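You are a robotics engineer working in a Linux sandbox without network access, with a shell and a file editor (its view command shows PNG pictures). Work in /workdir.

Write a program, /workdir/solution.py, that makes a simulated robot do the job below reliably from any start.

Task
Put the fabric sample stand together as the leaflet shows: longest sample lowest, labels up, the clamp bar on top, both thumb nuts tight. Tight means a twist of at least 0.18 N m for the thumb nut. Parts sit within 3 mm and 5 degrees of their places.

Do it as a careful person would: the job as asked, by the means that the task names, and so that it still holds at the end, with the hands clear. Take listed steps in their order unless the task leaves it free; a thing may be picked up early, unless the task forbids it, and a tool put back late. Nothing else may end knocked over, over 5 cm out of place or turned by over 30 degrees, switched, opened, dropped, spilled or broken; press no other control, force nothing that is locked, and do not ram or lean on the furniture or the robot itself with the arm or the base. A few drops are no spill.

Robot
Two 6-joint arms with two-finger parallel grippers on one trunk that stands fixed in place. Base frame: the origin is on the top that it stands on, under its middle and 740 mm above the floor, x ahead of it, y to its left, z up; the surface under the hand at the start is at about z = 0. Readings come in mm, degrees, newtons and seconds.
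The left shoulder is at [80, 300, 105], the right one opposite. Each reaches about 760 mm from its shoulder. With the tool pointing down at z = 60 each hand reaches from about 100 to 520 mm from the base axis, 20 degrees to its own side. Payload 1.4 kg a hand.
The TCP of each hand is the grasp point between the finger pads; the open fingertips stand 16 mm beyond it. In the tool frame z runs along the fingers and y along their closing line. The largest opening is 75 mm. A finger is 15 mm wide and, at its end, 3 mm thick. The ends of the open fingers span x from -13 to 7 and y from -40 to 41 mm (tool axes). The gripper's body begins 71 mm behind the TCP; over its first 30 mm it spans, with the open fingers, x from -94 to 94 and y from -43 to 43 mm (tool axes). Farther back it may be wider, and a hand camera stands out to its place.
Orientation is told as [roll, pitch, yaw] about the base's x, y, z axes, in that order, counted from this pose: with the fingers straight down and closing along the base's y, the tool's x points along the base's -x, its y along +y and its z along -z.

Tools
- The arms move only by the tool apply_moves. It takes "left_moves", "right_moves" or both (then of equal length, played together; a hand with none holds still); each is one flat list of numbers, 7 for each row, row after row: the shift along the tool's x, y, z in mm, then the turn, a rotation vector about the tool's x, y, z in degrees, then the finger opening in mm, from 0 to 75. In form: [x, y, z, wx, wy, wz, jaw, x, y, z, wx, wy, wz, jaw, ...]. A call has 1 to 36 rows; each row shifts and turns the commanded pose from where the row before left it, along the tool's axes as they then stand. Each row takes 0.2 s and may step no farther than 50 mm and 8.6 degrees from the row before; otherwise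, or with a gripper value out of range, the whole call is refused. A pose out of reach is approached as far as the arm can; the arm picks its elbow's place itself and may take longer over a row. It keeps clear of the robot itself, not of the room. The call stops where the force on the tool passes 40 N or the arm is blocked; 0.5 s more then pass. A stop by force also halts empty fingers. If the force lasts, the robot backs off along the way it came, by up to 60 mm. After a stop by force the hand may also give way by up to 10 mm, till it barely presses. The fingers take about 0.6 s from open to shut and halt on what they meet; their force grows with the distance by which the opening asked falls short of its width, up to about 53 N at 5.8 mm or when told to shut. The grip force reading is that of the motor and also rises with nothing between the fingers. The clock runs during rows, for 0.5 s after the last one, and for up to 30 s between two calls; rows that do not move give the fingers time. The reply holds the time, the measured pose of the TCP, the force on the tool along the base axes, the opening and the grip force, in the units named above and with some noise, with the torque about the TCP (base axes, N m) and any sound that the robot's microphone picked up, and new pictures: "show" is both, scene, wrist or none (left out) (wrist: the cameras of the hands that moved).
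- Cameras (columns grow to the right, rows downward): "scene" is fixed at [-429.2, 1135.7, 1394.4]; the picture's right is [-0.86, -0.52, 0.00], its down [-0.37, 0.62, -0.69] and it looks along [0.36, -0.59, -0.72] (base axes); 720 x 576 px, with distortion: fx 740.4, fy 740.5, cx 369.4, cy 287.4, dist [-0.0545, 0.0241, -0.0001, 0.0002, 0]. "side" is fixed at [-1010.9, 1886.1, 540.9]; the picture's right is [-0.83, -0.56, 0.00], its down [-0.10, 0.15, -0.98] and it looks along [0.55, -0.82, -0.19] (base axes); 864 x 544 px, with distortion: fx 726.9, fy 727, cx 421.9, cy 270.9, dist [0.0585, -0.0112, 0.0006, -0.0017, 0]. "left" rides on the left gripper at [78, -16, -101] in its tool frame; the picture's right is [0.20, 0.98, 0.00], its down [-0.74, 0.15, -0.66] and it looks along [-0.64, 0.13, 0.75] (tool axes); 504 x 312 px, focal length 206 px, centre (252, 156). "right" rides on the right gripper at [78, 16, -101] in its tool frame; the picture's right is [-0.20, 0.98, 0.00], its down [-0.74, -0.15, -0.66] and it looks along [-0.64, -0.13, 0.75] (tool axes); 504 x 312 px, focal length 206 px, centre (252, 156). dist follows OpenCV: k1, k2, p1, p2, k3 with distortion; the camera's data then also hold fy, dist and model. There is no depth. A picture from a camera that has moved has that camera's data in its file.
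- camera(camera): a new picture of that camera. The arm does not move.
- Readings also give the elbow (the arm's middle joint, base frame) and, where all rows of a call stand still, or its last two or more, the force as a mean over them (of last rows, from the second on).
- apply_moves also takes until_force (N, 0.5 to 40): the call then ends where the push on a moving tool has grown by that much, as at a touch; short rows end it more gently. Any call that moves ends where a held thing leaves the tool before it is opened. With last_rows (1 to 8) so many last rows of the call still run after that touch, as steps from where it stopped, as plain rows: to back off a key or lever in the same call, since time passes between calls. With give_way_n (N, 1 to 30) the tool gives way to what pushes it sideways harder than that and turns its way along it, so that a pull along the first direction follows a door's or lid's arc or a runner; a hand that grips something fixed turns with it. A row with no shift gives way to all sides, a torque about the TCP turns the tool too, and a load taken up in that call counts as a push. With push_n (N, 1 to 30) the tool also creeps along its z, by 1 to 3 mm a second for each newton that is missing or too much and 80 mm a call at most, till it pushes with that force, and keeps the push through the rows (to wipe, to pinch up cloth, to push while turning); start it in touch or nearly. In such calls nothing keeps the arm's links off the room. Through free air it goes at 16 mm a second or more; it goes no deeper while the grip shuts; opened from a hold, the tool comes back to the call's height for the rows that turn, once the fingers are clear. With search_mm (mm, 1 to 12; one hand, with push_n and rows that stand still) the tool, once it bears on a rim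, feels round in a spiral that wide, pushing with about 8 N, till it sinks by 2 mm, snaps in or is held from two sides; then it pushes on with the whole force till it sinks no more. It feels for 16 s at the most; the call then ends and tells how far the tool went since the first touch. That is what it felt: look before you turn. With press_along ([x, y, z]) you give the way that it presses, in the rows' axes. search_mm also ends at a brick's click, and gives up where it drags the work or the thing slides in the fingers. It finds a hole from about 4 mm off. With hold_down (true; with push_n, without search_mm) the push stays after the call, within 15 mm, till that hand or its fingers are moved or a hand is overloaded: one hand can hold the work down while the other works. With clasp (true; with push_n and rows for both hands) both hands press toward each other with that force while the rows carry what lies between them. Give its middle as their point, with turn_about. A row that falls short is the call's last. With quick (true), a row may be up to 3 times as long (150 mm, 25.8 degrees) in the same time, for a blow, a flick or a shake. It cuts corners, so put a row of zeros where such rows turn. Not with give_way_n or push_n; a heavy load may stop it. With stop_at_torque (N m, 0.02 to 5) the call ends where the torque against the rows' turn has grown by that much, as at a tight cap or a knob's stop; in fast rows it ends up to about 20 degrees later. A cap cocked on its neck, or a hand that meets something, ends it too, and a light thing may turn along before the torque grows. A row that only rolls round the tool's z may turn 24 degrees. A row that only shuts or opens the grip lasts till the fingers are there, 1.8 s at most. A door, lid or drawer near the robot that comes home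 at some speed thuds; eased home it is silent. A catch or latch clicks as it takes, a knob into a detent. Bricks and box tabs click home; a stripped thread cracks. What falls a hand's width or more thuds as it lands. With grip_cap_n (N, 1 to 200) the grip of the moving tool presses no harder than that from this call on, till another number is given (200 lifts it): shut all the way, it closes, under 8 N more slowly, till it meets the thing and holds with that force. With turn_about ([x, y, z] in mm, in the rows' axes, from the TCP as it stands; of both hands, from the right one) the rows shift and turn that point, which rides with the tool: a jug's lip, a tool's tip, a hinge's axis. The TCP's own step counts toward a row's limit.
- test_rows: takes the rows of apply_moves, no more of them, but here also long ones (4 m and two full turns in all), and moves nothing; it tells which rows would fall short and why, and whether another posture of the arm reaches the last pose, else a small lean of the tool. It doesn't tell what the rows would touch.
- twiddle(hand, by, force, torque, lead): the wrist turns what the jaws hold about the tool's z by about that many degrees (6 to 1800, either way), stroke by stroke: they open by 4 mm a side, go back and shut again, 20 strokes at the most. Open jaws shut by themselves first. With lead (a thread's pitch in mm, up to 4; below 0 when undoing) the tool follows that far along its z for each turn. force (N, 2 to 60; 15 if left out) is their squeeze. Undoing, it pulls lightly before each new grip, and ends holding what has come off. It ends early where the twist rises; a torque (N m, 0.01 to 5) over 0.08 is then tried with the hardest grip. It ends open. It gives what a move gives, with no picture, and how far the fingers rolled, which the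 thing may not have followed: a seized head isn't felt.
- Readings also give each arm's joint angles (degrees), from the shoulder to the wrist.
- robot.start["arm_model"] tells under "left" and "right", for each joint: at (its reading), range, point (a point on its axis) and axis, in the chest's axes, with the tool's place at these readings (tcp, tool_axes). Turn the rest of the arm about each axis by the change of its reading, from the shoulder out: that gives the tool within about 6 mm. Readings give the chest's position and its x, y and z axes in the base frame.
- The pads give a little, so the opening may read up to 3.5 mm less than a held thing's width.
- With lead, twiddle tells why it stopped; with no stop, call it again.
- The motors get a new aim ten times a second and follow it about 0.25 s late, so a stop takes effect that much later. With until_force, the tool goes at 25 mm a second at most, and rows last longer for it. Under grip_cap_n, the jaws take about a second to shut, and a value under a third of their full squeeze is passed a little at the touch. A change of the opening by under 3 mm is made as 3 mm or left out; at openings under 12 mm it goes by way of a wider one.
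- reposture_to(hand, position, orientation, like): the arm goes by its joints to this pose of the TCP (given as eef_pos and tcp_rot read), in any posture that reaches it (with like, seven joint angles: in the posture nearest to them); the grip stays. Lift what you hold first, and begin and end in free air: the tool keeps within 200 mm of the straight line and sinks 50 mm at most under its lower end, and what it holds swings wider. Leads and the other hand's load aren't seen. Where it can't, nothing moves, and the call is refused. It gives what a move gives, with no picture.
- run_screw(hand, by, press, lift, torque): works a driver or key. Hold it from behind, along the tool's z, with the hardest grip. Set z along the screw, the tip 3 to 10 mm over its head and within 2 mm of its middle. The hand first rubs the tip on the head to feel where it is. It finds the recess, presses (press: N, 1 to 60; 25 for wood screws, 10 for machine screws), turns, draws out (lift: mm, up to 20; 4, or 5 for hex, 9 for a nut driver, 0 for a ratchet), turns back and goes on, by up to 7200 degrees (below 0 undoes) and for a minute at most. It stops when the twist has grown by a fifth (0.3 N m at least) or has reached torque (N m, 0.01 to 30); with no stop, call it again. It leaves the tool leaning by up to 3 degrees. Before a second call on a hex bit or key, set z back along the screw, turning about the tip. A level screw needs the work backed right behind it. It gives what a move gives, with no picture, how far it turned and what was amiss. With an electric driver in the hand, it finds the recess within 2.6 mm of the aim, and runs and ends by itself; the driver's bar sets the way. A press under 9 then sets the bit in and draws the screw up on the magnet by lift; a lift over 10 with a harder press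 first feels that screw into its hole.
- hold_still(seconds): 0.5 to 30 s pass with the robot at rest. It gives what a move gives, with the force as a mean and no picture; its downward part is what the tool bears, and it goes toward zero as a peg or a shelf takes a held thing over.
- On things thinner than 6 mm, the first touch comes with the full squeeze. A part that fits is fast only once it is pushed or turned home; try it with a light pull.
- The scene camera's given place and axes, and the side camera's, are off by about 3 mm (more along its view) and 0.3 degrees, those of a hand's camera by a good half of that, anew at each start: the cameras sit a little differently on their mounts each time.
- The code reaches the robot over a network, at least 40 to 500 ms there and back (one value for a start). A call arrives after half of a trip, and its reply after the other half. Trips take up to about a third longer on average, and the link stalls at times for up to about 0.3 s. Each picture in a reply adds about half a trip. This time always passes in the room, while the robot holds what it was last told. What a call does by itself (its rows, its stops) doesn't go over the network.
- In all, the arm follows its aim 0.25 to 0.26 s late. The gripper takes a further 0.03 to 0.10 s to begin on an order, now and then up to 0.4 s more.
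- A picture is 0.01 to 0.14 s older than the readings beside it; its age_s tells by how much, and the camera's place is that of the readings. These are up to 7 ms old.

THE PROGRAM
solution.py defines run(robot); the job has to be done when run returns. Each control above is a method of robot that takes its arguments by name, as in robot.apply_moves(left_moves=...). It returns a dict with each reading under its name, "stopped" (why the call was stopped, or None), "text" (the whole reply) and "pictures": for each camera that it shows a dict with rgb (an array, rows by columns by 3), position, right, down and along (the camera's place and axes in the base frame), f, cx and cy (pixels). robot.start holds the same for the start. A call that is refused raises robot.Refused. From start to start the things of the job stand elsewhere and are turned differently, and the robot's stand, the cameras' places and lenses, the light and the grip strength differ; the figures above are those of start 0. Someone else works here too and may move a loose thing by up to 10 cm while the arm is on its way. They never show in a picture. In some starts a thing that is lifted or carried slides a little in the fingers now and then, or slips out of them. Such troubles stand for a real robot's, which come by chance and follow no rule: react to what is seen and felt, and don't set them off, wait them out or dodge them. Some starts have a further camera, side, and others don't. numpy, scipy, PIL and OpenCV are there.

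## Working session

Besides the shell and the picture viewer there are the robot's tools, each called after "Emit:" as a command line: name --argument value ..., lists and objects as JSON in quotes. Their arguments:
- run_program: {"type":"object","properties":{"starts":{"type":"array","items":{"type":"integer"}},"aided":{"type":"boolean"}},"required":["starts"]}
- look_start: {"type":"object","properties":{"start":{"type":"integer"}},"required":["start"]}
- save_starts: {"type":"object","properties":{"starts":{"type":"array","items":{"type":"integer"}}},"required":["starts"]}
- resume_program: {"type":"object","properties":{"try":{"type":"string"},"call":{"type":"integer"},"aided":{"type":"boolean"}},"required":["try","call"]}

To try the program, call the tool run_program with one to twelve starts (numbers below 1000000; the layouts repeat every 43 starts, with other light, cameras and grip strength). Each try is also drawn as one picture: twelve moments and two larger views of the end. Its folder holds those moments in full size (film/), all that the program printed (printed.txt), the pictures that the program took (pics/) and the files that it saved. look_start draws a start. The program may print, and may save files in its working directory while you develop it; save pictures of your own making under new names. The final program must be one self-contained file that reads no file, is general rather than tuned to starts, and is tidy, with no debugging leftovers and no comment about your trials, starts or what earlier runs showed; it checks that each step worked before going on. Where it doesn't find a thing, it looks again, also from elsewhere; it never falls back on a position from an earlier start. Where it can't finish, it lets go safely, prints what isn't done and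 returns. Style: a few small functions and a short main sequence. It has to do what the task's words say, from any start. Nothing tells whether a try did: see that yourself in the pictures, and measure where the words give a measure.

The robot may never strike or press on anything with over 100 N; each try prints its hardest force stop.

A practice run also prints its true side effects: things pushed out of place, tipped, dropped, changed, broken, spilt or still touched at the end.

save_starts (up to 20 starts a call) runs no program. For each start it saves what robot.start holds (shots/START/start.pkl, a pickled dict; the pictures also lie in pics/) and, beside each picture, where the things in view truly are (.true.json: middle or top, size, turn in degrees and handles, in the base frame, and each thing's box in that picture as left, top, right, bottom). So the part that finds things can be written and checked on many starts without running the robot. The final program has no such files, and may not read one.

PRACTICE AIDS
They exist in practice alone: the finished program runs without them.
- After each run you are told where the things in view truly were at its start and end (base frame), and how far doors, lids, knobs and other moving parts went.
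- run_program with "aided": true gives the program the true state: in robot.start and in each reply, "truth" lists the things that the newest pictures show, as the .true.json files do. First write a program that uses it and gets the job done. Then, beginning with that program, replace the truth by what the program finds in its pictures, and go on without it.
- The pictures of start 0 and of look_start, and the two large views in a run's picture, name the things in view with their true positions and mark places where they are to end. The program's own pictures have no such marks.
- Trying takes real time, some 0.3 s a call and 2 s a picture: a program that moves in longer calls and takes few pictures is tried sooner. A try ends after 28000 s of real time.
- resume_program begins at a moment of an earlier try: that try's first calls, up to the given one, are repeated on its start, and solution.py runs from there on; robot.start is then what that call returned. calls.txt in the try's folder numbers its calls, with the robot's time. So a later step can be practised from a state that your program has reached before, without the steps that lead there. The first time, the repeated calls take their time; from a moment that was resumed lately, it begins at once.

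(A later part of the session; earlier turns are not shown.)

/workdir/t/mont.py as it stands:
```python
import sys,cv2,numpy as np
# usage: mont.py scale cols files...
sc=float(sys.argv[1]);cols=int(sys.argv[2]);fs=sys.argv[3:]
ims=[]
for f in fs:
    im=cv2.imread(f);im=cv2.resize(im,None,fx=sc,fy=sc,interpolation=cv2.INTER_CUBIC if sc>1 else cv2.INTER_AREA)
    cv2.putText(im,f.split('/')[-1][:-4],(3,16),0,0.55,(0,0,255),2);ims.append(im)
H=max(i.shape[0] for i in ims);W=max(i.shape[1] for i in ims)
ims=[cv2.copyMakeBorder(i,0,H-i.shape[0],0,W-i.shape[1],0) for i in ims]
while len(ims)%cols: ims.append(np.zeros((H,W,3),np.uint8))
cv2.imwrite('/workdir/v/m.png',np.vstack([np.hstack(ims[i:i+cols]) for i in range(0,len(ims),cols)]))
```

View /workdir/runs/036_start477/film.png

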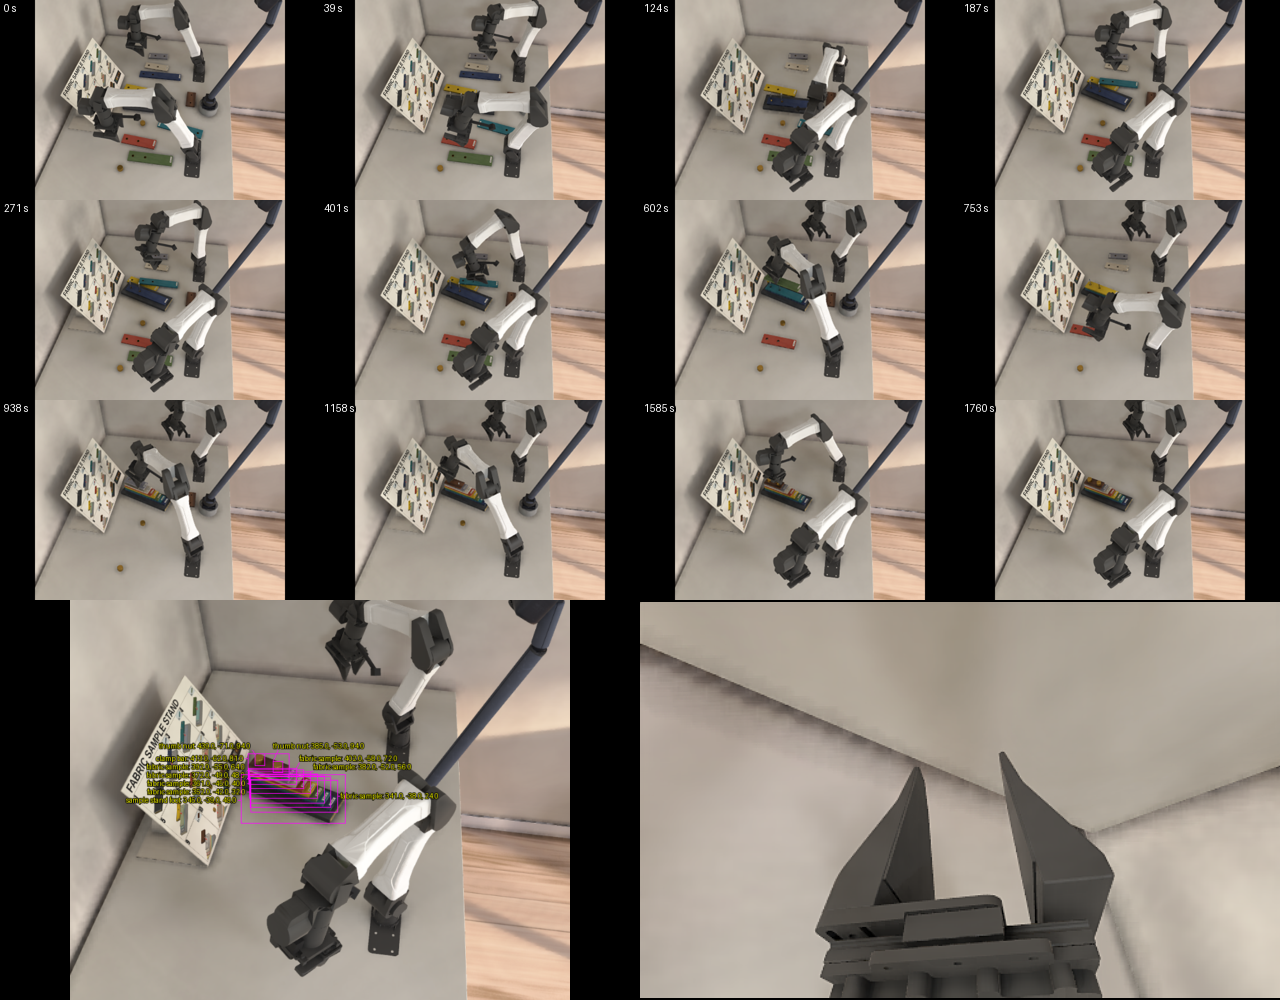

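```bash
cd /workdir; cat src/i_job.py src/h_skills.py
```

```text
# ---------------------------------------------------------------- the job

NEAR_LOOKOUTS = [(25, 200, 15), (0, 190, 10), (55, 230, 12)]
FAR_LOOKOUTS = [(90, 190, 10), (-25, 200, 15), (-60, 190, 10), (-5, 300, 15), (35, 320, 20), (75, 300, 15),
                (-40, 320, 20), (0, 400, 28)]
BASE_LOOKOUTS = [(swing, 190, 12, -100) for swing in (15, -30, -60, -90)] + [(-60, 190, 12, 100)]


class Job:
    """The two arms at work on one stand."""

    def __init__(self, robot):
        self.robot, self.world = robot, World(robot.start)
        self.arms = {side: Arm(robot, self.world, side) for side in BASES}
        self.arm = None

    def use(self, side):
        if self.arm is not self.arms[side]:
            self.arm = self.arms[side]
            self.arm.sync()
        return self.arm

    def park(self, side):
        if norm(self.arms[side].joints - self.world.parked[side]) > 8:
            self.use(side).travel(self.world.parked[side])

    def call(self, side):
        """The arm on this side, with the other one out of its way."""
        self.park(OTHER[side])
        return self.use(side)

    def overview(self):
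        view = self.world.view("scene", self.robot.camera(camera="scene")["pictures"]["scene"])
        observe(self.world, view)
        return view

    def look_from(self, side, joints):
        arm = self.call(side)
        arm.jaw = 75.0
        arm.travel(joints)
        view = arm.look()
        observe(self.world, view)
        return view

    def survey(self):
        """Find the foot, and by it the walls and the leaflet, without reaching out."""
        world, views = self.world, [self.overview()]
        for side in BASES:
            self.park(side)
        views.append(self.overview())
        for entry in NEAR_LOOKOUTS:
            for side in BASES:
                views += [self.look_from(side, lookout(side, *entry)), self.overview()]
            if world.foot.where == "table":
                world.bench = world.frame(world.foot)
                world.leaflet = find_leaflet(world, views)
                if world.leaflet is not None:
                    break
        else:
            raise Trouble("the foot or the leaflet is nowhere to be seen")
        for part, view in product(world.on("table"), views):
            if crosses_box(view.camera[:3, 3], world.frame(part)[None, :3, 3], *board(world.leaflet)):
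                part.where = "lost"
        world.parked = {side: parking(world, side) for side in BASES}
        self.overview()

    def search(self, parts):
        """Look from one place after another, near where they were last seen first, till these parts are found."""
        world = self.world
        entries = NEAR_LOOKOUTS + FAR_LOOKOUTS + BASE_LOOKOUTS
        places = [(side, lookout(side, *entry)) for entry in entries for side in BASES]
        places = [(side, joints) for side, joints in places
                  if clearance(arm_balls(side, joints, hand_balls(75)), obstacles(world, side)) > 15]
        while places and (lost := [part for part in parts if part.where == "lost"]):
            misses = [norm(forward(*place)[:2, 3] - world.frame(lost[0])[:2, 3]) for place in places]
            self.attempt(self.look_from, *places.pop(np.argmin(misses)))
            self.overview()

    def attempt(self, step, *arguments):
        """Try a step; if it goes wrong, get the hand free and empty. Return what the step returns, or None."""
        try:
            return step(*arguments)
        except (Trouble, self.robot.Refused) as trouble:
            print(trouble)
        for _ in range(3):
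            with suppress(Trouble, self.robot.Refused):
                return recover(self.arm)
        raise Trouble(f"the {self.arm.side} arm can't get free")

    def inspect(self, nut):
        """Look at a nut from three sides to learn how it lies."""
        world, views = self.world, []
        for _ in range(3):
            side, tool = vantage(world, nut, views, self.arm.side)
            nut.tried += (tool,)
            views.append(self.look_from(side, self.arms[side].solve(tool)))
        found = attitude(views, nut.middle(world.frame(nut)))
        if found is None:
            nut.where = "lost"
            raise Trouble(f"the {nut.name} isn't where it was")
        middle, nut.axis = found
        nut.fallen = middle[2] > 11
        world.place(nut, pose(middle - UP * nut.size[2] / 2), spread=3.0)

    def advance(self, part, again):
        """Mount the part, or bring it to where it can be mounted from."""
        if again and part.kind == "nut":
            self.inspect(part)
        plan = plan_for(self.world, part)
        if plan is None:
            part.where = "lost"
            raise Trouble(f"neither arm can get at the {part.name}")
        arm = self.call(plan.side)
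        if plan.action in ("drag", "turn"):
            return (drag if plan.action == "drag" else turn)(arm, part, plan.grasp, plan.target)
        take(arm, part, plan.grasp)
        (mount if plan.action == "mount" else lay)(arm, plan.target)

    def fasten(self, nut):
        centre = self.world.frame(nut)[:3, 3]
        side = min(BASES, key=lambda side: strain(stroke_path(self.arms[side], centre)).max() + (side != self.arm.side))
        tighten(self.call(side), nut)

    def assemble(self, part):
        """Go on till the part is on the stand, and a nut tight."""
        foot = self.world.foot
        for attempt in range(16):
            self.search([foot, part])
            if "lost" not in (foot.where, part.where):
                self.attempt(*((self.fasten, part) if part.where == "stand" else (self.advance, part, attempt > 0)))
            if part.done:
                return
        raise Trouble(f"the {part.name} can't be fitted")


def lookout(side, swing, reach, lean, roll=0):
    """Joints that hold the hand's camera over the table; swing and roll count toward the other arm."""
    yaw, roll = (swing, roll) if side == "right" else (-swing, -roll)
    return inverse(side, tool_pose([*BASES[side], 190] + reach * unit(yaw), yaw, lean)) + roll * ROLL


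def run(robot):
    job = Job(robot)
    parts = job.world.parts[1:]
    try:
        job.survey()
        job.search(parts)
        for part in parts:
            job.assemble(part)
        print("The stand is put together and both thumb nuts are tight.")
    except (Trouble, robot.Refused) as trouble:
        print(f"Not finished: {trouble}. Still to be fitted:", ", ".join(part.name for part in parts if not part.done))
    with suppress(Trouble):
        job.attempt(job.park, job.arm.side)
# ---------------------------------------------------------------- skills

STROKE, TIGHT, PRESS = 45.0, 0.35, 5.0


def fingertips(tool):
    """The level frame between the fingertips, with y along their closing line."""
    return pose(apply(tool, [FINGERTIP * UP])[0], rot((0, 0, heading(tool[:3, 1]) - 90)))


def borne_out(view, part, frame, slack):
    """Whether the view has a part in the hand at frame: its holes, or a nut's rims, within slack."""
    if part.kind == "nut":
        return (np.abs(match_edges(view, part, frame, [], 3)[2]) < slack + 0.5).sum() > 8
    misses = [min(norm(np.diff(pair, axis=0)), norm(np.diff(view.project(pair)[0], axis=0)))
              for pair in match_holes(view, part, frame, [])]
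    share = support(view, part, frame, [])[1]
    return np.mean(misses) < slack and share > 0.45 if misses else share > 0.8


def held_frame(view, part, expected, spread):
    """Where the view has the part that should be in the hand about there, or None."""
    tips = fingertips(view.tool)
    for scale, radii in ((1, (4, 3, 2, 2)), (3, (16, 12, 8, 5, 3, 2, 2))):
        frame = fit_frame(view, part, expected, tips, scale * spread, radii)
        if borne_out(view, part, frame, 1.5):
            return frame
    return None


def see(arm):
    """Look from the hand, check what it holds, and return the parts that show on the table."""
    view, part = arm.look(), arm.part
    if part:
        frame = view.tool @ arm.hold
        if not borne_out(view, part, frame, 0.7):
            frame = held_frame(view, part, frame, SLIP_ERROR)
        if frame is None:
            raise Trouble(f"the {part.name} doesn't show in the hand as it should")
        arm.hold = inv(view.tool) @ frame
        rim, normals = part.outline()
        view.cover(apply(frame, np.r_[rim + normals, rim + normals + UP * part.size[2]]))
    return observe(arm.world, view)


def approach(arm, part, grasp):
    """Bring the hand over its place on the part, by sight, and return that place."""
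    world = arm.world
    for height in (90, 32):
        expected = world.frame(part) @ grasp
        arm.travel(arm.above(expected, height))
        seen = part in see(arm)
        if part.where != "table" or norm(twist_between(expected, world.frame(part) @ grasp)) > 15:
            raise Trouble(f"the {part.name} has been moved")
    if not seen:
        part.where = "lost"
        raise Trouble(f"the {part.name} isn't where it was")
    return poise(arm, world.frame(part) @ grasp, part.size[2] + 7)


def poise(arm, target, height):
    """Bring the hand to rest right over the target, and return that."""
    for _ in range(3):
        arm.hover(raised(target, height))
        if norm(twist_between(target, arm.tool)[:2]) < 2.5:
            break
    return target


def take(arm, part, grasp):
    """Grip the part with the fingertips on the table, and lift it."""
    arm.jaw = part.opening
    part.tried += (arm.world.frame(part) @ grasp,)
    target = approach(arm, part, grasp)
    arm.line(raised(target, 2 if part.kind == "nut" else -3), spacing=5)
    if arm.tool[2, 3] > target[2, 3] + part.size[2] * 0.4 + 3.3:
        raise Trouble(f"the fingers didn't get down beside the {part.name}")
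    arm.grip(0)
    view = arm.look()
    tips, lying = fingertips(view.tool), arm.world.frame(part)
    aside = tips[:3, 1] * (tips[:3, 1] @ (target - view.tool)[:3, 3])
    frame = held_frame(view, part, pose(-aside) @ lying, GRIP_ERROR)
    if frame is None or not arm.grips(part):
        raise Trouble(f"the fingers didn't close on the {part.name} as they should")
    arm.part, arm.hold, part.where, part.tried = part, inv(view.tool) @ frame, "hand", ()
    arm.rise(max(40, POSTS[0, 2] + 20 - frame[2, 3]) if frame[2, 3] > 14 else 40)
    part.fallen = False


def let_go(arm, frame, where, spread):
    part, arm.part = arm.part, None
    arm.world.place(part, frame, where, spread)
    arm.grip(part.opening + 2)


def lay(arm, spot):
    """Put the part in the hand down on the table."""
    arm.travel(arm.above(spot @ inv(arm.hold), 40))
    with suppress(Trouble):
        see(arm)
    if np.isinf(strain(arm.solve(spot @ inv(arm.hold)))):
        raise Trouble(f"the {arm.part.name} can't be laid down there as it is held")
    arm.line(raised(spot, 12) @ inv(arm.hold))
    arm.line(raised(spot, -6) @ inv(arm.hold), spacing=5)
    let_go(arm, arm.load, "table", 4.0)
    arm.rise(40)


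def drag(arm, part, grasp, spot):
    """Press the shut fingers on the part and draw it toward the spot."""
    arm.jaw = 0.0
    part.tried += (arm.world.frame(part) @ grasp,)
    start = approach(arm, part, grasp)
    shift = twist_between(arm.world.frame(part), spot) * [1, 1, 0, 0, 0, 0]
    arm.move([arm.pressing(start, PRESS)], step=5, rest=2)
    arm.move([arm.pressing(nudged(start, shift * share), PRESS) for share in np.linspace(0, 1, 9)], step=10)
    arm.world.place(part, arm.tool @ inv(grasp), spread=25.0)
    arm.rise(40)


def turn(arm, nut, grasp, release):
    """Grip a nut that lies badly, and let it go with the tool at release, so that it tips onto a better face."""
    arm.jaw, target = nut.opening, arm.world.frame(nut) @ grasp
    nut.tried += (target,)
    arm.travel(arm.above(target, 50))
    arm.line(poise(arm, target, 28), spacing=5)
    arm.grip(0)
    if not arm.grips(nut):
        raise Trouble(f"the fingers didn't close on the {nut.name} as they should")
    arm.part, arm.hold, nut.where, nut.tried = nut, inv(grasp), "hand", ()
    arm.rise(40)
    arm.travel(arm.above(release, 40))
    arm.line(raised(release, 12))
    arm.line(raised(release, -4), spacing=5)
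    let_go(arm, planar(*fingertips(arm.tool)[:2, 3], 0), "table", 10.0)
    arm.rise(40)


def line_up(arm, seat):
    """Measure the stand and the part in the hand from beside the posts; return the part's frame on their tops."""
    world = arm.world
    on_top, choice = raised(seat, POSTS[0, 2] - seat[2, 3]), np.arange(6) // 2 / 4
    for _ in range(4):
        foot = world.frame(world.foot)
        stations = np.array([foot @ pose((-back, aside, 16)) @ on_top @ inv(arm.hold)
                             for back, aside in product((0, 25, 50), (-105, 105))])
        cost = rate(arm.side, stations, 0, obstacles(world, arm.side), rise=0)
        best = np.argmin(choice + cost + 1.5 * over_stand(world, arm.load, stations @ arm.hold))
        arm.travel(arm.solve(stations[best]))
        if not any(part is world.foot or part.where == "stand" for part in see(arm)):
            choice[best % 2::2] += 1
            choice[best] += 5
        elif norm(twist_between(foot, world.frame(world.foot))) < 10:
            return world.frame(world.foot) @ on_top
    world.foot.where = "lost"
    raise Trouble("the foot isn't where it was")


def offset(arm, top):
    """How far the holes of the part in the hand are from the tops of the posts."""
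    anchor = np.zeros((1, 3)) if arm.part.kind == "nut" else arm.part.holes * [1, 1, 0]
    return (apply(arm.load, anchor) - apply(top, anchor)).mean(0)


def tap(arm, top, aim):
    """Let the part down on the posts at this offset; return where it met them and how low it got."""
    for _ in range(4):
        arm.hover(pose((*aim, 10)) @ top @ inv(arm.hold))
        over = offset(arm, top)
        if norm(over[:2] - aim) < 1.3 and abs(twist_between(top, arm.load)[5]) < 0.7:
            break
    arm.dip(over[2] + 11)
    return np.r_[over[:2], offset(arm, top)[2]]


def thread(arm, top, doubt, taps):
    """Tap the part where its holes most likely lie over the posts till it sinks; return its frame at their tops."""
    steps = np.arange(-7, 7.1, 0.25)
    grid = np.stack(np.meshgrid(steps, steps), -1)
    chance = np.exp(-0.5 * (grid**2).sum(-1) / doubt**2)
    rim = tap(arm, top, 6 * arm.tool[:2, 1])[2]
    for _ in range(taps):
        best = np.unravel_index(cv2.GaussianBlur(chance, (0, 0), 2).argmax(), chance.shape)
        *spot, height = tap(arm, top, grid[best])
        if height < rim - 3.5:
            return pose((*offset(arm, top)[:2], rim)) @ top
        chance *= 1 - 0.85 * np.exp(-(norm(grid - spot, axis=-1) / 0.9)**4)
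        rim += (height - rim) / 4
    return None


def lower(arm, top, depth):
    """Let the part down the posts, with a wiggle that takes it past the steps below their threads."""
    hole, phase = top @ pose(arm.part.holes[0] * [1, 1, 0]), np.linspace(0, 2 * np.pi, 33)[1:, None]
    grasp = inv(hole) @ top @ inv(arm.hold)
    wiggle, descent = np.sin(phase * [2, 3, 0, 0, 0, 4]) * [2.2, 2.2, 0, 0, 0, 3], (8 + 1.6 * phase) * np.eye(6)[2]
    for vigour in np.linspace(1, 1.5, 6):
        arm.move(arm.solve(np.array([nudged(hole, twist) for twist in vigour * (wiggle - descent)]) @ grasp))
        arm.line(raised(hole, -23 * vigour) @ grasp, spacing=6)
        if offset(arm, top)[2] < -16:
            arm.line(raised(hole, -depth - 3) @ grasp, spacing=6)
            if offset(arm, top)[2] < 9 - depth:
                return
            break
        arm.line(raised(hole, -9) @ grasp)
    raise Trouble(f"the {arm.part.name} sticks on the posts")


def mount(arm, seat):
    """Thread the part in the hand onto the posts and let it down to its seat."""
    world, part, depth = arm.world, arm.part, POSTS[0, 2] - seat[2, 3]
    for doubt, taps in ((1.3, 10), (2.2, 20), (3.5, 30)):
        top = line_up(arm, seat)
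        arm.line(raised(top, 20) @ inv(arm.hold))
        top = thread(arm, top, doubt, taps)
        if top is not None:
            break
        arm.rise(25)
    else:
        raise Trouble(f"the {part.name} didn't go onto the posts")
    if part.kind != "nut":
        lower(arm, top, depth)
    let_go(arm, world.frame(world.foot) @ seat, "stand", 1.0)
    arm.line(raised(arm.tool, depth + 15))


def stroke_path(arm, centre):
    """Joints that turn the hand clockwise about a nut, with the lean that is easiest."""
    ahead, options = heading(centre[:2] - BASES[arm.side]), []
    for lean in (12, 16, 20, 24, 28, 32):
        tools = [planar(*centre[:2], ahead + angle, centre[2]) @ tool_pose((lean / 12, 0, 0), 0, lean) @ TIP
                 for angle in np.linspace(STROKE, -STROKE, 13)]
        options.append(arm.solve(np.array(tools)))
    return min(options, key=lambda joints: strain(joints).max() + norm(joints[0, 4]) / 40)


def tighten(arm, nut):
    """Turn the nut down stroke by stroke till it resists; its twist is read four times in each stroke."""
    arm.jaw = 44.0
    arm.travel(lifted(arm.side, stroke_path(arm, arm.world.frame(nut)[:3, 3])[0], 35))
    see(arm)
    for stroke in range(45):
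        centre = arm.world.frame(nut)[:3, 3] + 5 * UP
        path = stroke_path(arm, centre)
        arm.move(path[::-1] if stroke else path[:1])
        arm.grip(0)
        if not arm.grips(nut):
            nut.fallen = True
            arm.world.place(nut, pose(centre), "lost")
            raise Trouble(f"the {nut.name} isn't on its post")
        for quarter in np.split(stroke_path(arm, centre - 3 * UP)[1:], 4):
            arm.move(quarter, rest=0)
            nut.tight = arm.sensed("moment")[2] > TIGHT
            if nut.tight:
                arm.grip(44)
                return arm.rise(30)
        arm.grip(44)
        arm.world.state[nut.slot][2] = max(arm.world.height(nut) - 0.25, POSTS[0, 2] - 12)
    raise Trouble(f"the {nut.name} doesn't get tight")


def recover(arm):
    """Get the hand into free air, and lay down what it still holds."""
    world, part = arm.world, arm.part
    if part and arm.sensed("width") < part.size[1] - 8:
        part.fallen = True
        world.place(part, arm.load, "lost")
        arm.part = part = None
    if part is None and arm.jaw == 0:
        arm.grip(min(arm.sensed("width") + 18, 75))
    arm.rise(np.clip(CRUISE - arm.tool[2, 3], 5, 40 if part is None else 100))
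    arm.sync()
    if part:
        spots = free_spots(world, part)
        cost = rate(arm.side, spots @ inv(arm.hold), part.opening, obstacles(world, arm.side))
        lay(arm, spots[np.argmin(cost + norm(spots[:, :2, 3] - arm.load[:2, 3], axis=1) / 300)])
```

```bash
cd /workdir; python3 t/mont.py 0.9 3 runs/036_start477/film/0[0-5]*.png; cut -c1-170 runs/036_start477/calls.txt | sed -n 1,140p | awk '{print}' | cut -c1-120 | head -150
```

```text
1 0.2 s camera
2 7.8 s reposture_to
3 9.8 s apply_moves
4 10.8 s reposture_to
5 12.8 s apply_moves
6 13.0 s camera
7 17.6 s reposture_to
8 19.5 s apply_moves
9 19.8 s camera
10 22.5 s camera
11 28.6 s apply_moves
12 29.6 s reposture_to
13 31.6 s apply_moves
14 31.8 s camera
15 34.6 s camera
16 39.1 s camera
17 45.6 s apply_moves
18 46.6 s reposture_to
19 50.2 s apply_moves
20 50.5 s camera
21 52.2 s camera
22 60.1 s apply_moves
23 61.0 s reposture_to
24 63.9 s apply_moves
25 64.1 s camera
26 67.5 s apply_moves
27 67.7 s camera
28 70.9 s apply_moves
29 72.7 s apply_moves
30 74.2 s apply_moves
31 74.5 s camera
32 77.0 s apply_moves
33 79.3 s apply_moves
34 79.5 s camera
35 82.3 s apply_moves
36 84.3 s apply_moves
37 86.7 s apply_moves
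38 89.1 s apply_moves
39 90.9 s apply_moves
40 93.2 s apply_moves
41 94.9 s apply_moves
42 102.4 s apply_moves
43 103.6 s apply_moves
44 106.8 s apply_moves
45 109.2 s apply_moves
46 111.2 s apply_moves
47 118.0 s apply_moves
48 118.2 s camera
49 121.2 s apply_moves
50 121.5 s camera
51 124.2 s apply_moves
52 126.2 s apply_moves
53 128.0 s apply_moves
54 128.3 s camera
55 130.8 s apply_moves
56 137.0 s apply_moves
57 137.3 s camera
58 140.3 s apply_moves
59 140.5 s camera
60 143.6 s apply_moves
61 143.8 s camera
62 147.3 s apply_moves
63 147.6 s camera
64 150.5 s apply_moves
65 151.5 s reposture_to
66 154.4 s apply_moves
67 154.7 s camera
68 157.5 s apply_moves
69 159.3 s apply_moves
70 161.7 s apply_moves
71 163.9 s apply_moves
72 167.1 s apply_moves
73 168.1 s reposture_to
74 171.7 s apply_moves
75 171.9 s camera
76 174.1 s camera
77 180.0 s apply_moves
78 180.9 s reposture_to
79 184.3 s apply_moves
80 184.6 s camera
81 187.2 s camera
82 192.6 s apply_moves
83 192.8 s camera
84 196.9 s apply_moves
85 197.2 s camera
86 201.5 s apply_moves
87 202.5 s reposture_to
88 206.4 s apply_moves
89 206.6 s camera
90 208.1 s camera
91 213.2 s apply_moves
92 213.5 s camera
93 217.3 s apply_moves
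94 217.6 s camera
95 221.7 s apply_moves
96 222.7 s reposture_to
97 225.4 s apply_moves
98 225.6 s camera
99 227.3 s camera
100 231.9 s apply_moves
101 232.3 s camera
102 237.8 s apply_moves
103 238.0 s camera
104 242.8 s apply_moves
105 243.7 s reposture_to
106 246.4 s apply_moves
107 246.7 s camera
108 249.5 s camera
109 255.0 s apply_moves
110 255.3 s camera
111 259.5 s apply_moves
112 259.8 s camera
113 264.1 s apply_moves
114 265.1 s reposture_to
115 267.8 s apply_moves
116 268.0 s camera
117 270.7 s camera
118 278.4 s apply_moves
119 278.6 s camera
120 283.8 s apply_moves
121 284.1 s camera
122 289.4 s apply_moves
123 290.4 s reposture_to
124 294.2 s apply_moves
125 294.5 s camera
126 297.1 s camera
127 305.7 s apply_moves
128 306.7 s reposture_to
129 313.4 s apply_moves
130 313.6 s camera
131 319.9 s apply_moves
132 320.2 s camera
133 325.3 s apply_moves
134 326.3 s reposture_to
135 333.1 s apply_moves
136 334.1 s reposture_to
137 337.6 s apply_moves
138 337.8 s camera
139 340.8 s camera
140 349.4 s apply_moves
```

View /workdir/v/m.png

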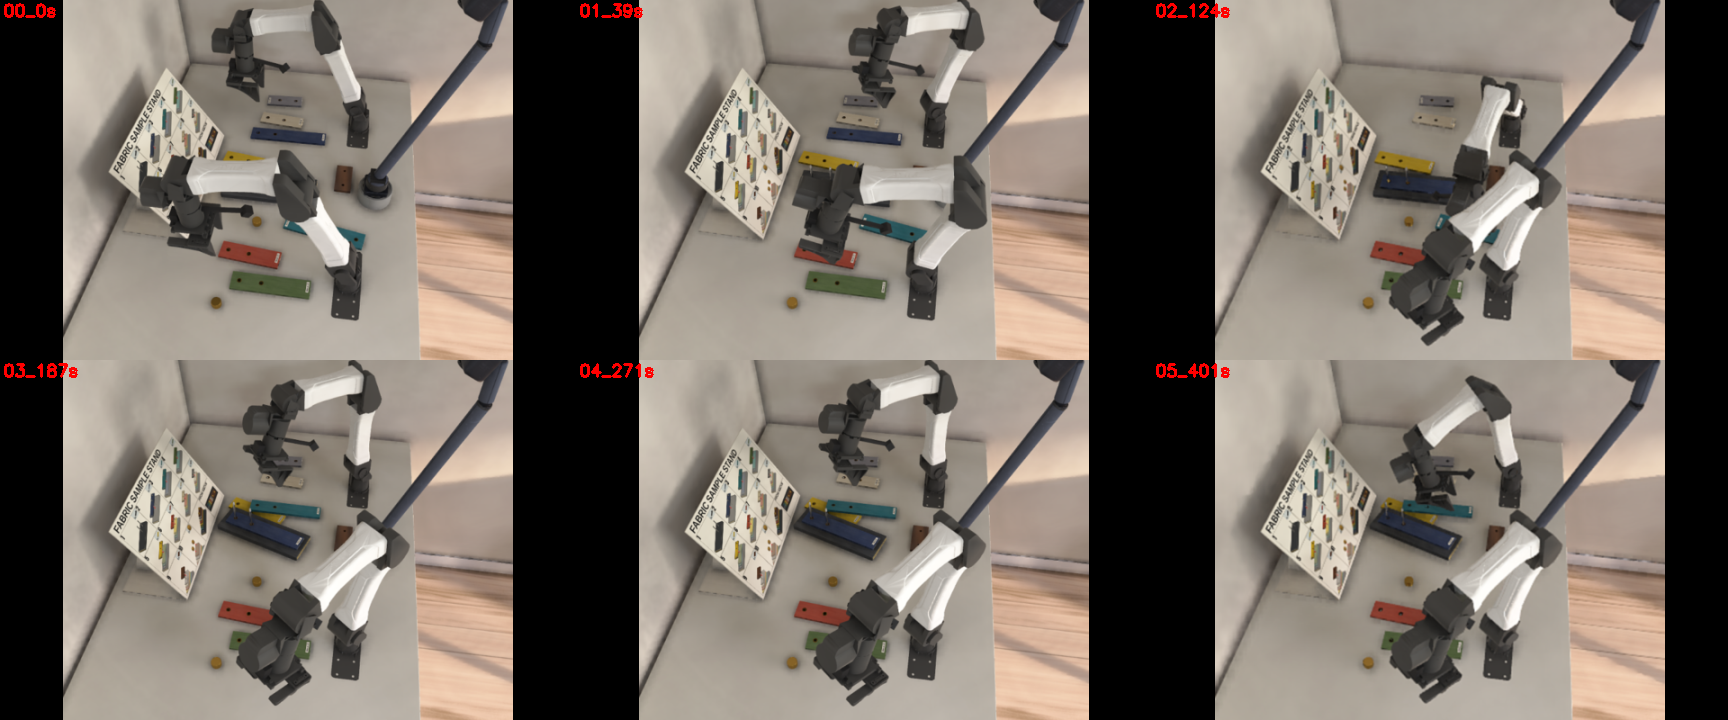

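```bash
cd /workdir; ls runs/036_start477/pics | grep png | head -40 | tr '\n' ' '
```

```text
000_left.png 000_right.png 000_scene.png 000_side.png 001_scene.png 007_scene.png 011_left.png 012_scene.png 017_right.png 018_scene.png 019_scene.png 024_left.png 025_scene.png 030_right.png 033_right.png 038_right.png 042_right.png 061_right.png 063_right.png 068_right.png 072_right.png 075_right.png 077_right.png 079_right.png 084_right.png 094_left.png 095_scene.png 100_right.png 101_scene.png 103_right.png 105_right.png 110_right.png 111_scene.png 113_right.png 115_right.png 120_right.png 121_scene.png 123_right.png 125_right.png 130_right.png 
```

```bash
cd /workdir; cat src/a_geom.py src/b_parts.py src/c_view.py
```

```text
"""Put the fabric sample stand together.

The cameras feed one map that holds the places of the parts and the errors of the arms.
Each part is taken by a planned grasp, measured in the hand, and lowered onto the posts.
Lengths are in mm, angles in degrees, forces in newtons.
"""
from contextlib import suppress
from dataclasses import dataclass
from itertools import islice, product

import cv2
import numpy as np
from numpy.linalg import inv, norm
from scipy.spatial.transform import Rotation


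class Trouble(Exception):
    """A step didn't work."""


# ---------------------------------------------------------------- geometry and kinematics

DOWN = np.diag([-1.0, 1.0, -1.0])
UP = np.array([0.0, 0.0, 1.0])
BASES = {"left": np.array([60.0, 300.0]), "right": np.array([60.0, -300.0])}
OTHER = {"left": "right", "right": "left"}
SHOULDER_OUT, SHOULDER_HEIGHT = 20.0, 105.1
LINKS = np.array([264.0, 252.24, 74.0])
ELBOW_STRAIGHT = 13.77
WRIST_IN_TOOL = np.array([-44.0, 0.0, -166.3])
JOINT_LOW = np.array([-140.0, -80.0, 26.0, -85.0, -80.0, -111.0])
JOINT_HIGH = np.array([140.0, 110.0, 165.0, 83.5, 80.0, 111.0])
JOINT_ENDS = np.array([147.0, 117.0, 174.0, 87.5, 87.5, 117.5])
LEVERS = np.array([7.5, 7.0, 5.5, 4.2, 3.0, 1.6])
SWING, SHOULDER, ROLL = np.eye(6)[[0, 1, 5]]
FOLDED = np.array([0.0, -18.0, 118.0, 62.0, 0.0, 0.0])
FINGERTIP = 16.0
TIP = np.array([[1, 0, 0, 0], [0, 1, 0, 0], [0, 0, 1, -FINGERTIP], [0, 0, 0, 1]])


def rot(vector):
    return cv2.Rodrigues(np.radians(np.asarray(vector, float)))[0]


def rotvec(matrix):
    return Rotation.from_matrix(matrix).as_rotvec(degrees=True)


def unit(angle):
    return np.array([np.cos(np.radians(angle)), np.sin(np.radians(angle)), 0.0])


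def heading(vector):
    return np.degrees(np.arctan2(vector[..., 1], vector[..., 0]))


def wrap(angle):
    return (angle + 180) % 360 - 180


def pose(position=(0, 0, 0), turn=np.eye(3)):
    matrix = np.eye(4)
    matrix[:3, :3], matrix[:3, 3] = turn, position
    return matrix


def planar(x, y, yaw, z=0.0):
    return pose((x, y, z), rot((0, 0, yaw)))


def raised(poses, height):
    return pose((0, 0, height)) @ poses


def nudged(frame, twist):
    """The frame shifted by twist[:3] and turned about its own origin by twist[3:]."""
    return pose(frame[:3, 3] + twist[:3], rot(twist[3:]) @ frame[:3, :3])


def twist_between(start, end):
    return np.r_[end[:3, 3] - start[:3, 3], rotvec(end[:3, :3] @ start[:3, :3].T)]


def apply(frames, points):
    return np.asarray(points, float) @ np.swapaxes(frames[..., :3, :3], -1, -2) + frames[..., None, :3, 3]


def arm_points(side, joints):
    """Shoulder, elbow, wrist pitch joint and wrist middle for joints of shape (..., 6)."""
    pitch = np.radians(np.cumsum(joints[..., 1:4], -1) - [0, ELBOW_STRAIGHT, 0])
    zero = np.zeros_like(pitch[..., :1])
    out = SHOULDER_OUT + np.concatenate([zero, np.cumsum(LINKS * np.sin(pitch), -1)], -1)
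    up = SHOULDER_HEIGHT + np.concatenate([zero, np.cumsum(LINKS * np.cos(pitch), -1)], -1)
    swing = np.radians(joints[..., :1])
    return np.stack([BASES[side][0] + out * np.cos(swing), BASES[side][1] + out * np.sin(swing), up], -1)


def forward(side, joints):
    """Tool poses for joints (swing, shoulder, elbow, wrist pitch, wrist yaw, roll)."""
    joints = np.asarray(joints, float)
    flat = joints.reshape(-1, 6)
    wrist = np.c_[flat[:, 1:4].sum(1) - 180, flat[:, 4:]]
    turn = Rotation.from_rotvec(flat[:, :1] * UP, degrees=True) * Rotation.from_euler("YXZ", wrist, degrees=True)
    poses = np.tile(np.eye(4), (len(flat), 1, 1))
    poses[:, :3, :3] = turn.as_matrix() @ DOWN
    poses[:, :3, 3] = arm_points(side, flat)[:, 3] - poses[:, :3, :3] @ WRIST_IN_TOOL
    return poses.reshape(joints.shape[:-1] + (4, 4))


def inverse(side, poses):
    """Joints for tool poses; the elbow comes out straight where a pose is too far away."""
    wrist = poses[..., :3, 3] + poses[..., :3, :3] @ WRIST_IN_TOOL
    offset = wrist[..., :2] - BASES[side]
    swing = np.arctan2(offset[..., 1], offset[..., 0])
    turn = poses[..., :3, :3] @ DOWN
    cos, sin = np.cos(swing)[..., None], np.sin(swing)[..., None]
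    along, across = cos * turn[..., 0, :] + sin * turn[..., 1, :], cos * turn[..., 1, :] - sin * turn[..., 0, :]
    pitch = np.arctan2(along[..., 2], turn[..., 2, 2])
    yaw, roll = -np.arcsin(np.clip(across[..., 2], -1, 1)), np.arctan2(across[..., 0], across[..., 1])
    out = norm(offset, axis=-1) - SHOULDER_OUT + LINKS[2] * np.sin(pitch)
    up = wrist[..., 2] - SHOULDER_HEIGHT + LINKS[2] * np.cos(pitch)
    bend = np.arccos(np.clip((out**2 + up**2 - LINKS[0]**2 - LINKS[1]**2) / (2 * LINKS[0] * LINKS[1]), -1, 1))
    shoulder = np.arctan2(out, up) - np.arctan2(LINKS[1] * np.sin(bend), LINKS[0] + LINKS[1] * np.cos(bend))
    elbow = bend + np.radians(ELBOW_STRAIGHT)
    return np.degrees(np.stack([swing, shoulder, elbow, pitch + np.pi - shoulder - elbow, yaw, roll], -1))


def read_pose(reply, side):
    turn = Rotation.from_euler("xyz", reply[side + "_tcp_rot"], degrees=True).as_matrix()
    return pose(reply[side + "_eef_pos"], turn @ DOWN)


def tool_pose(position, yaw=0.0, lean=0.0):
    """Fingers down, closing across the direction yaw, with their tips swung ahead by lean."""
    return pose(position, rot((0, 0, yaw)) @ rot((0, -lean, 0)) @ DOWN)


def sensitivity(function, at, step=0.05):
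    """Columns: the twist of the frame function(at) for a unit change of each entry of at."""
    frame = function(at)
    return np.array([twist_between(frame, function(at + step * one)) / step for one in np.eye(len(at))]).T
# ---------------------------------------------------------------- the parts

HOLE_FROM_END, HOLE_SPACING, LABEL_FROM_END = 22.0, 58.0, 8.0
NUT_LEAD_IN, NUT_CHAMFER, NUT_CORE = 6.5, 1.0, (12.3, 7.5)
POSTS = np.array([[42.0, 0.0, 98.0], [100.0, 0.0, 98.0]])


@dataclass(eq=False)
class Part:
    """A part of the stand. Its frame lies in the middle of its underside, x toward its holes."""
    name: str
    kind: str
    size: tuple
    colour: tuple
    where: str = "lost"
    fallen: bool = False
    axis: tuple = (0.0, 0.0, 1.0)
    slot: slice = None
    tried: tuple = ()
    tight: bool = False
    leeway: float = 18.0

    @property
    def done(self):
        return self.where == "stand" and (self.tight or self.kind != "nut")

    @property
    def opening(self):
        """How far the fingers open to get round the part."""
        return self.size[1] + self.leeway

    @property
    def faint(self):
        """Whether the part is nearly as pale as the table and its label."""
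        return min(self.colour) > 0.8

    @property
    def holes(self):
        far = self.size[0] / 2 - HOLE_FROM_END
        holes = np.array([[far - HOLE_SPACING, 0, self.size[2]], [far, 0, self.size[2]]])
        return holes if self.kind in ("sample", "bar") else holes[:0]

    @property
    def open_holes(self):
        return self.holes[:0] if self.where == "stand" else self.holes

    def middle(self, frame):
        return apply(frame, [UP * self.size[2] / 2])[0]

    def outline(self, step=6.0):
        """Points around the underside and their outward normals."""
        half = np.array([*self.size[:2], 0]) / 2
        if self.kind == "nut":
            normals = np.array([unit(angle) for angle in range(0, 360, 12)])
            return normals * (half - NUT_CHAMFER), normals
        points, normals = [], []
        for angle in range(0, 360, 90):
            normal, tangent = unit(angle), unit(angle + 90)
            reach = abs(tangent @ half) - 4
            for along in np.linspace(-reach, reach, int(2 * reach / step) + 2):
                points.append(normal * half + tangent * along)
                normals.append(normal)
        return np.array(points), np.array(normals)


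def kit():
    """The foot and the parts in the leaflet's order, with their colours as parts of the table's."""
    return [
        Part("foot", "foot", (280, 95.4, 19.2), (0.35, 0.36, 0.385)),
        Part("navy sample", "sample", (250, 50, 8), (0.30, 0.35, 0.51)),
        Part("teal sample", "sample", (229, 50, 8), (0.30, 0.60, 0.68)),
        Part("green sample", "sample", (208, 50, 8), (0.50, 0.60, 0.42)),
        Part("yellow sample", "sample", (187, 50, 8), (1.02, 0.89, 0.29)),
        Part("red sample", "sample", (166, 50, 8), (0.87, 0.43, 0.365)),
        Part("beige sample", "sample", (145, 50, 8), (0.97, 0.93, 0.87)),
        Part("grey sample", "sample", (124, 50, 8), (0.67, 0.675, 0.74)),
        Part("clamp bar", "bar", (102, 50, 10), (0.50, 0.37, 0.31)),
        Part("first thumb nut", "nut", (26.6, 26.6, 16.6), (0.80, 0.63, 0.30)),
        Part("second thumb nut", "nut", (26.6, 26.6, 16.6), (0.80, 0.63, 0.30)),
    ]
# ---------------------------------------------------------------- pictures

GAMMA = 2.0
FINGER = np.array([[x, y, 18] for x in (8, -14) for y in (-1, 5)]
                  + [[x, y, -50] for x in (9, -32) for y in (-1, 28)]
                  + [[x, y, -72] for x in (9, -50) for y in (-1, 28)], float)
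CROSS = np.array([[0, 0], [3, 0], [-3, 0], [0, 3], [0, -3]])
PALM = np.array(list(product((9, -94), (-46, 46), (-69, -100))), float)


def camera_frame(picture):
    left, _, right = np.linalg.svd(np.array([picture["right"], picture["down"], picture["along"]]).T)
    return pose(picture["position"], left @ right)


class View:
    """A picture with its camera and, for each pixel, the depth up to which nothing is known to cover it."""

    def __init__(self, name, picture):
        self.name, self.picture = name, picture
        self.camera = camera_frame(picture)
        self.image = cv2.GaussianBlur((picture["rgb"].astype(np.float32) / 255)**GAMMA, (0, 0), 0.7)
        self.free = np.full(self.image.shape[:2], 1e4, np.float32)
        self.readings = self.slack = self.tool = self.by_errors = None

    def project(self, points):
        """Pixels and depths of points."""
        local = (points - self.camera[:3, 3]) @ self.camera[:3, :3]
        depth = local[..., 2]
        flat = local[..., :2] / np.maximum(depth, 1.0)[..., None]
        lens = self.picture
        if lens.get("dist") is not None:
            k1, k2, p1, p2, k3 = lens["dist"]
            square = np.minimum((flat**2).sum(-1, keepdims=True), 2.0)
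            radial = 1 + square * (k1 + square * (k2 + square * k3))
            flat = flat * (radial + 2 * (flat @ [[p2], [p1]])) + square * [p2, p1]
        return flat * [lens["f"], lens.get("fy") or lens["f"]] + [lens["cx"] - 0.5, lens["cy"] - 0.5], depth

    def cover(self, points):
        """Mask the hull of points."""
        pixels, depth = self.project(points)
        if (depth > 10).sum() > 2:
            hull = cv2.convexHull(np.int32(np.clip(pixels[depth > 10], -5000, 5000).round()))
            self.free = np.minimum(self.free, cv2.fillConvexPoly(self.free.copy(), hull, depth.min() - 5))

    def cover_balls(self, balls):
        for pixel, depth, radius in zip(*self.project(balls[:, :3]), balls[:, 3]):
            if depth > radius + 20 and norm(pixel) < 5000:
                disc = np.int32(pixel).tolist(), int(self.picture["f"] * radius / depth)
                self.free = np.minimum(self.free, cv2.circle(self.free.copy(), *disc, depth - radius, -1))

    def sample(self, pixels, image=None):
        grid = np.clip(pixels, -1e4, 1e4).astype(np.float32).reshape(len(pixels), -1, 2)
        image, method = (self.image, cv2.INTER_LINEAR) if image is None else (image, cv2.INTER_NEAREST)
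        values = cv2.remap(image, grid, None, method, borderMode=cv2.BORDER_CONSTANT)
        return values.reshape(pixels.shape[:-1] + image.shape[2:])

    def shows(self, points, blockers=()):
        """Which points are in the picture and hidden neither by the robot nor by blockers."""
        pixels, depth = self.project(points)
        free = cv2.erode(self.free, np.ones((5, 5)), borderValue=0)
        seen = (depth > 30) & (self.sample(pixels, free) > depth)
        for size, frame in blockers:
            seen &= ~crosses_box(self.camera[:3, 3], points, size, frame)
        return seen

    def pull(self, points, directions):
        """How the pixels of points move along image directions for each mm that the points move."""
        local = (points - self.camera[:3, 3]) @ self.camera[:3, :3]
        depth = local[:, 2:]
        gradient = np.c_[directions, -(directions * local[:, :2]).sum(1, keepdims=True) / depth]
        return (gradient * self.picture["f"] / depth) @ self.camera[:3, :3].T


def crosses_box(eye, points, size, frame, margin=2.0):
    start, ends = apply(inv(frame), [eye])[0], apply(inv(frame), points)
    high = np.array([size[0] / 2, size[1] / 2, size[2]]) + margin
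    low = np.array([-high[0], -high[1], 0])
    rays = ends - start + 1e-9
    first, second = (low - start) / rays, (high - start) / rays
    enter, leave = np.minimum(first, second).max(-1), np.maximum(first, second).min(-1)
    return (enter < leave) & (enter < 1) & (leave > 0)


def tint(light):
    """Brightness and two hues, scaled so that shade counts for little."""
    red, green, blue = np.moveaxis(light**(1 / GAMMA), -1, 0)
    grey = (red + green + blue) / 3 + 0.03
    return np.stack([np.log(grey) / 3, (red - green) / grey, (blue - green) / grey], -1)


def face_tint(view, part, frame, blockers):
    """The tint of the part's upper face, or None where too little of it is in view."""
    points = apply(frame, part.outline()[0] * 0.6 + UP * part.size[2])
    points = points[view.shows(points, blockers)]
    return np.median(tint(view.sample(view.project(points)[0])), 0) if len(points) > 3 else None


def visible_edges(view, part, frame, blockers):
    """Points on the part's edges, their outward normals, and the sign of the step in brightness there."""
    points, normals = part.outline()
    points, normals = apply(frame, points), normals @ frame[:3, :3].T
    facing = ((view.camera[:3, 3] - points) * normals).sum(1) > 0
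    top = points + frame[:3, 2] * part.size[2]
    shaded = facing & (part.kind != "nut") & (frame[2, 3] < 12)
    use_top = ~facing | (part.kind != "nut")
    use_bottom = facing if part.kind == "nut" else shaded & (part.kind != "foot")
    name_plate = (normals @ frame[:3, 0] < -0.5) & (part.kind == "foot")
    signs = np.r_[-1.0 * (shaded & ~name_plate)[use_top], shaded[use_bottom]]
    points, normals = np.r_[top[use_top], points[use_bottom]], np.r_[normals[use_top], normals[use_bottom]]
    seen = view.shows(points, blockers)
    return points[seen], normals[seen], signs[seen]


def match_edges(view, part, frame, blockers, radius):
    """Edge points, the image normals there, how far along them the picture has each edge (or nan), how clearly."""
    points, outward, signs = visible_edges(view, part, frame, blockers)
    if len(points) == 0:
        return points, np.zeros((0, 2)), np.zeros(0), np.zeros(0)
    pixels, depth = view.project(points)
    along = view.project(points + np.cross(frame[:3, 2], outward))[0] - pixels
    along /= norm(along, axis=1, keepdims=True) + 1e-9
    across = along[:, ::-1] * [-1, 1]
    across *= np.sign(((view.project(points + outward)[0] - pixels) * across).sum(1))[:, None]
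    steps = np.arange(-radius - 3, radius + 3.1, 0.5)
    spread = np.arange(-1, 2) * (0.5 if part.kind == "nut" else 1.5)
    grid = pixels[:, None, None] + steps[:, None, None] * across[:, None, None] + spread[:, None] * along[:, None, None]
    light, free = view.sample(grid).mean(2), view.sample(grid[:, :, 1], view.free) > depth[:, None]
    inner, outer, steps = light[:, :-8], light[:, 8:], steps[4:-4]
    slope = (light[:, 5:-3] - light[:, 3:-5]) * 255 / GAMMA
    strength = np.where(signs[:, None] == 0, norm(slope, axis=2), signs[:, None] * slope.sum(2) / np.sqrt(3))
    gain = ((inner + outer).mean(2) / 2 + 0.003)**(1 / GAMMA - 1) * free[:, 3:-5] * free[:, 5:-3]
    contrast = np.maximum(strength * gain, 0)
    appeal = contrast / (contrast + 12) * np.exp(-0.5 * (steps / radius)**2)
    face = face_tint(view, part, frame, blockers)
    if face is not None:
        scale = [0, 0.5, 0.5] if part.kind == "nut" else 1
        inside, outside = (norm((tint(side) - face) * scale, axis=2) for side in (inner, outer))
        appeal /= 1 + np.where(signs[:, None] > 0, 0, inside / (0.06 + 0.25 * outside))**2
    appeal[:, 1:-1] *= (strength[:, 1:-1] >= strength[:, :-2]) & (strength[:, 1:-1] >= strength[:, 2:])
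    each, peak = np.arange(len(points)), 1 + np.argmax(appeal[:, 1:-1], 1)
    before, best, after = (strength[each, peak + k] for k in (-1, 0, 1))
    offset = steps[peak] + 0.25 * (before - after) / np.minimum(before - 2 * best + after, -1e-6)
    clear = appeal[each, peak]
    return points, across, np.where(clear > 0.1, offset, np.nan), clear / 0.7


def match_holes(view, part, frame, blockers, radius=3.0):
    """For each hole in view: its middle and where the picture has a ring of edges, in the plane of the part's face."""
    steps = np.arange(-14, 14.1, 0.5)
    flat = np.stack(np.meshgrid(steps, steps, [0]), -1)[:, :, 0]
    rim, found = norm(flat, axis=-1), []
    ring = (np.exp(2j * np.radians(heading(flat)) - ((rim - 5) / 3)**4))[12:-12, 12:-12]
    for hole in part.open_holes:
        points = apply(frame, hole + flat)
        if not view.shows(points[rim < 9], blockers).all():
            continue
        patch = cv2.GaussianBlur(view.sample(view.project(points)[0])**(1 / GAMMA), (0, 0), 1)
        down, right = np.gradient(patch, axis=(0, 1))
        size = norm(right + 1j * down, axis=-1)
        edges = ((right + 1j * down)**2).sum(-1) / (size**2 + (0.003 + 0.8 * np.percentile(size[rim < 9], 90))**2)
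        score = (cv2.filter2D(edges.real, -1, ring.real) + cv2.filter2D(edges.imag, -1, ring.imag)) * (rim < 7)
        weight = np.maximum(score - 0.8 * score.max(), 0)
        middle = (flat * weight[..., None]).sum((0, 1)) / (weight.sum() + 1e-9)
        if norm(middle) < radius and score.max() > 0.095 * abs(ring).sum():
            found.append(apply(frame, [hole, hole + middle]))
    return found


def measure(view, part, frame, blockers, radius, holes=True):
    """Misfits in pixels between the picture and the part at frame, with the points and their pull."""
    matches = match_edges(view, part, frame, blockers, radius)
    points, across, misfit, weight = (column[~np.isnan(matches[2])] for column in matches)
    for expected, found in match_holes(view, part, frame, blockers, 6.0) if holes else ():
        points, across = np.r_[points, [expected] * 2], np.r_[across, np.eye(2)]
        misfit = np.r_[misfit, view.project(found)[0] - view.project(expected)[0]]
        weight = np.r_[weight, 15.0, 15.0]
    weight = weight / (1 + (misfit / max(0.5, radius / 3))**2)
    return points, view.pull(points, across), misfit, weight


def twist_rows(points, pull, origin):
    """How misfits answer to a twist of the points about origin."""
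    return np.c_[pull, np.radians(np.cross(points - origin, pull))]


def support(view, part, frame, blockers):
    """How many edge points of the part should be seen, and which share of them the picture confirms."""
    found = np.abs(match_edges(view, part, frame, blockers, 3)[2]) < 1.3
    count = (found | (visible_edges(view, part, frame, blockers)[2] >= 0)).sum()
    return count, found.sum() / max(count, 1)


def agreement(view, part, frames, blockers):
    """For each frame: how many of the part's ends, holes and label the view bears out, less twice those it denies."""
    face, end = face_tint(view, part, frames[len(frames) // 2], blockers), part.size[0] / 2
    if face is None or part.kind == "nut":
        return np.zeros(len(frames))
    marks = [[[(side * (end + 8), y), (side * (end - 5), y)] for y in (14, 19)] for side in (-1, 1)]
    marks += [[[(x, 0), (x + step, 0)] for step in (-12, 12)] for x in part.open_holes[:, 0]]
    marks += [[[(LABEL_FROM_END - end, y), (20 - end, y)] for y in (-12, 2)]] * (part.kind == "sample")
    spots = np.array([[*(mark + CROSS), beside] for mark, beside in np.reshape(marks, (-1, 2, 2))])
    points = apply(frames, np.insert(spots.reshape(-1, 2), 2, part.size[2], axis=1))
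    tints = tint(view.sample(view.project(points)[0])).reshape(len(frames), len(spots), -1, 3)
    own, off_face = tint(np.array(part.colour)**GAMMA), (tints[:, :, -1] - face) * [0.6, 1, 1]
    contrast, first_hole, label = tints - tints[:, :, -1:], 4, 4 + 2 * len(part.open_holes)
    ray = view.camera[:3, 3] - frames[len(frames) // 2, :3, 3]
    blur = 1 + 0.04 * norm(ray)**3 / (view.picture["f"]**2 * abs(ray[2]) + 1)
    holes = contrast[:, first_hole:label, :, 0]
    contrast = np.c_[norm(contrast[:, :first_hole, 0], axis=-1) / (0.025 + 0.1 * norm(own)),
                     np.maximum(-holes, holes / 2).max(2) * blur / 0.06, contrast[:, label:, :, 0].max(2) / 0.03]
    stands_out = 1 - 1 / (1 + contrast**3)
    on_face = 1 / (1 + (norm(off_face, axis=-1) / (norm(off_face + own * [0.6, 1, 1], axis=-1) + 1e-6))**4)
    votes = (2 * np.minimum(stands_out, on_face) - 1) * view.shows(points, blockers).reshape(tints.shape[:3]).all(2)
    votes[:, label:] = np.maximum(votes[:, label:], -0.3 if part.faint else -1)
    return np.minimum(votes, 2 * votes).sum(1) / 2


def shown(view, part, frame, blockers):
    """Whether the view bears out the part at frame, rather than end for end with its holes in the same places."""
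    rival = frame @ planar(part.holes[:, 0].sum(), 0, 180) if part.kind == "sample" and part.where != "stand" else frame
    other, own = agreement(view, part, np.array([rival, frame]), blockers)
    return support(view, part, frame, blockers)[1] > 0.5 and own > max(-0.7, other - 1)
```

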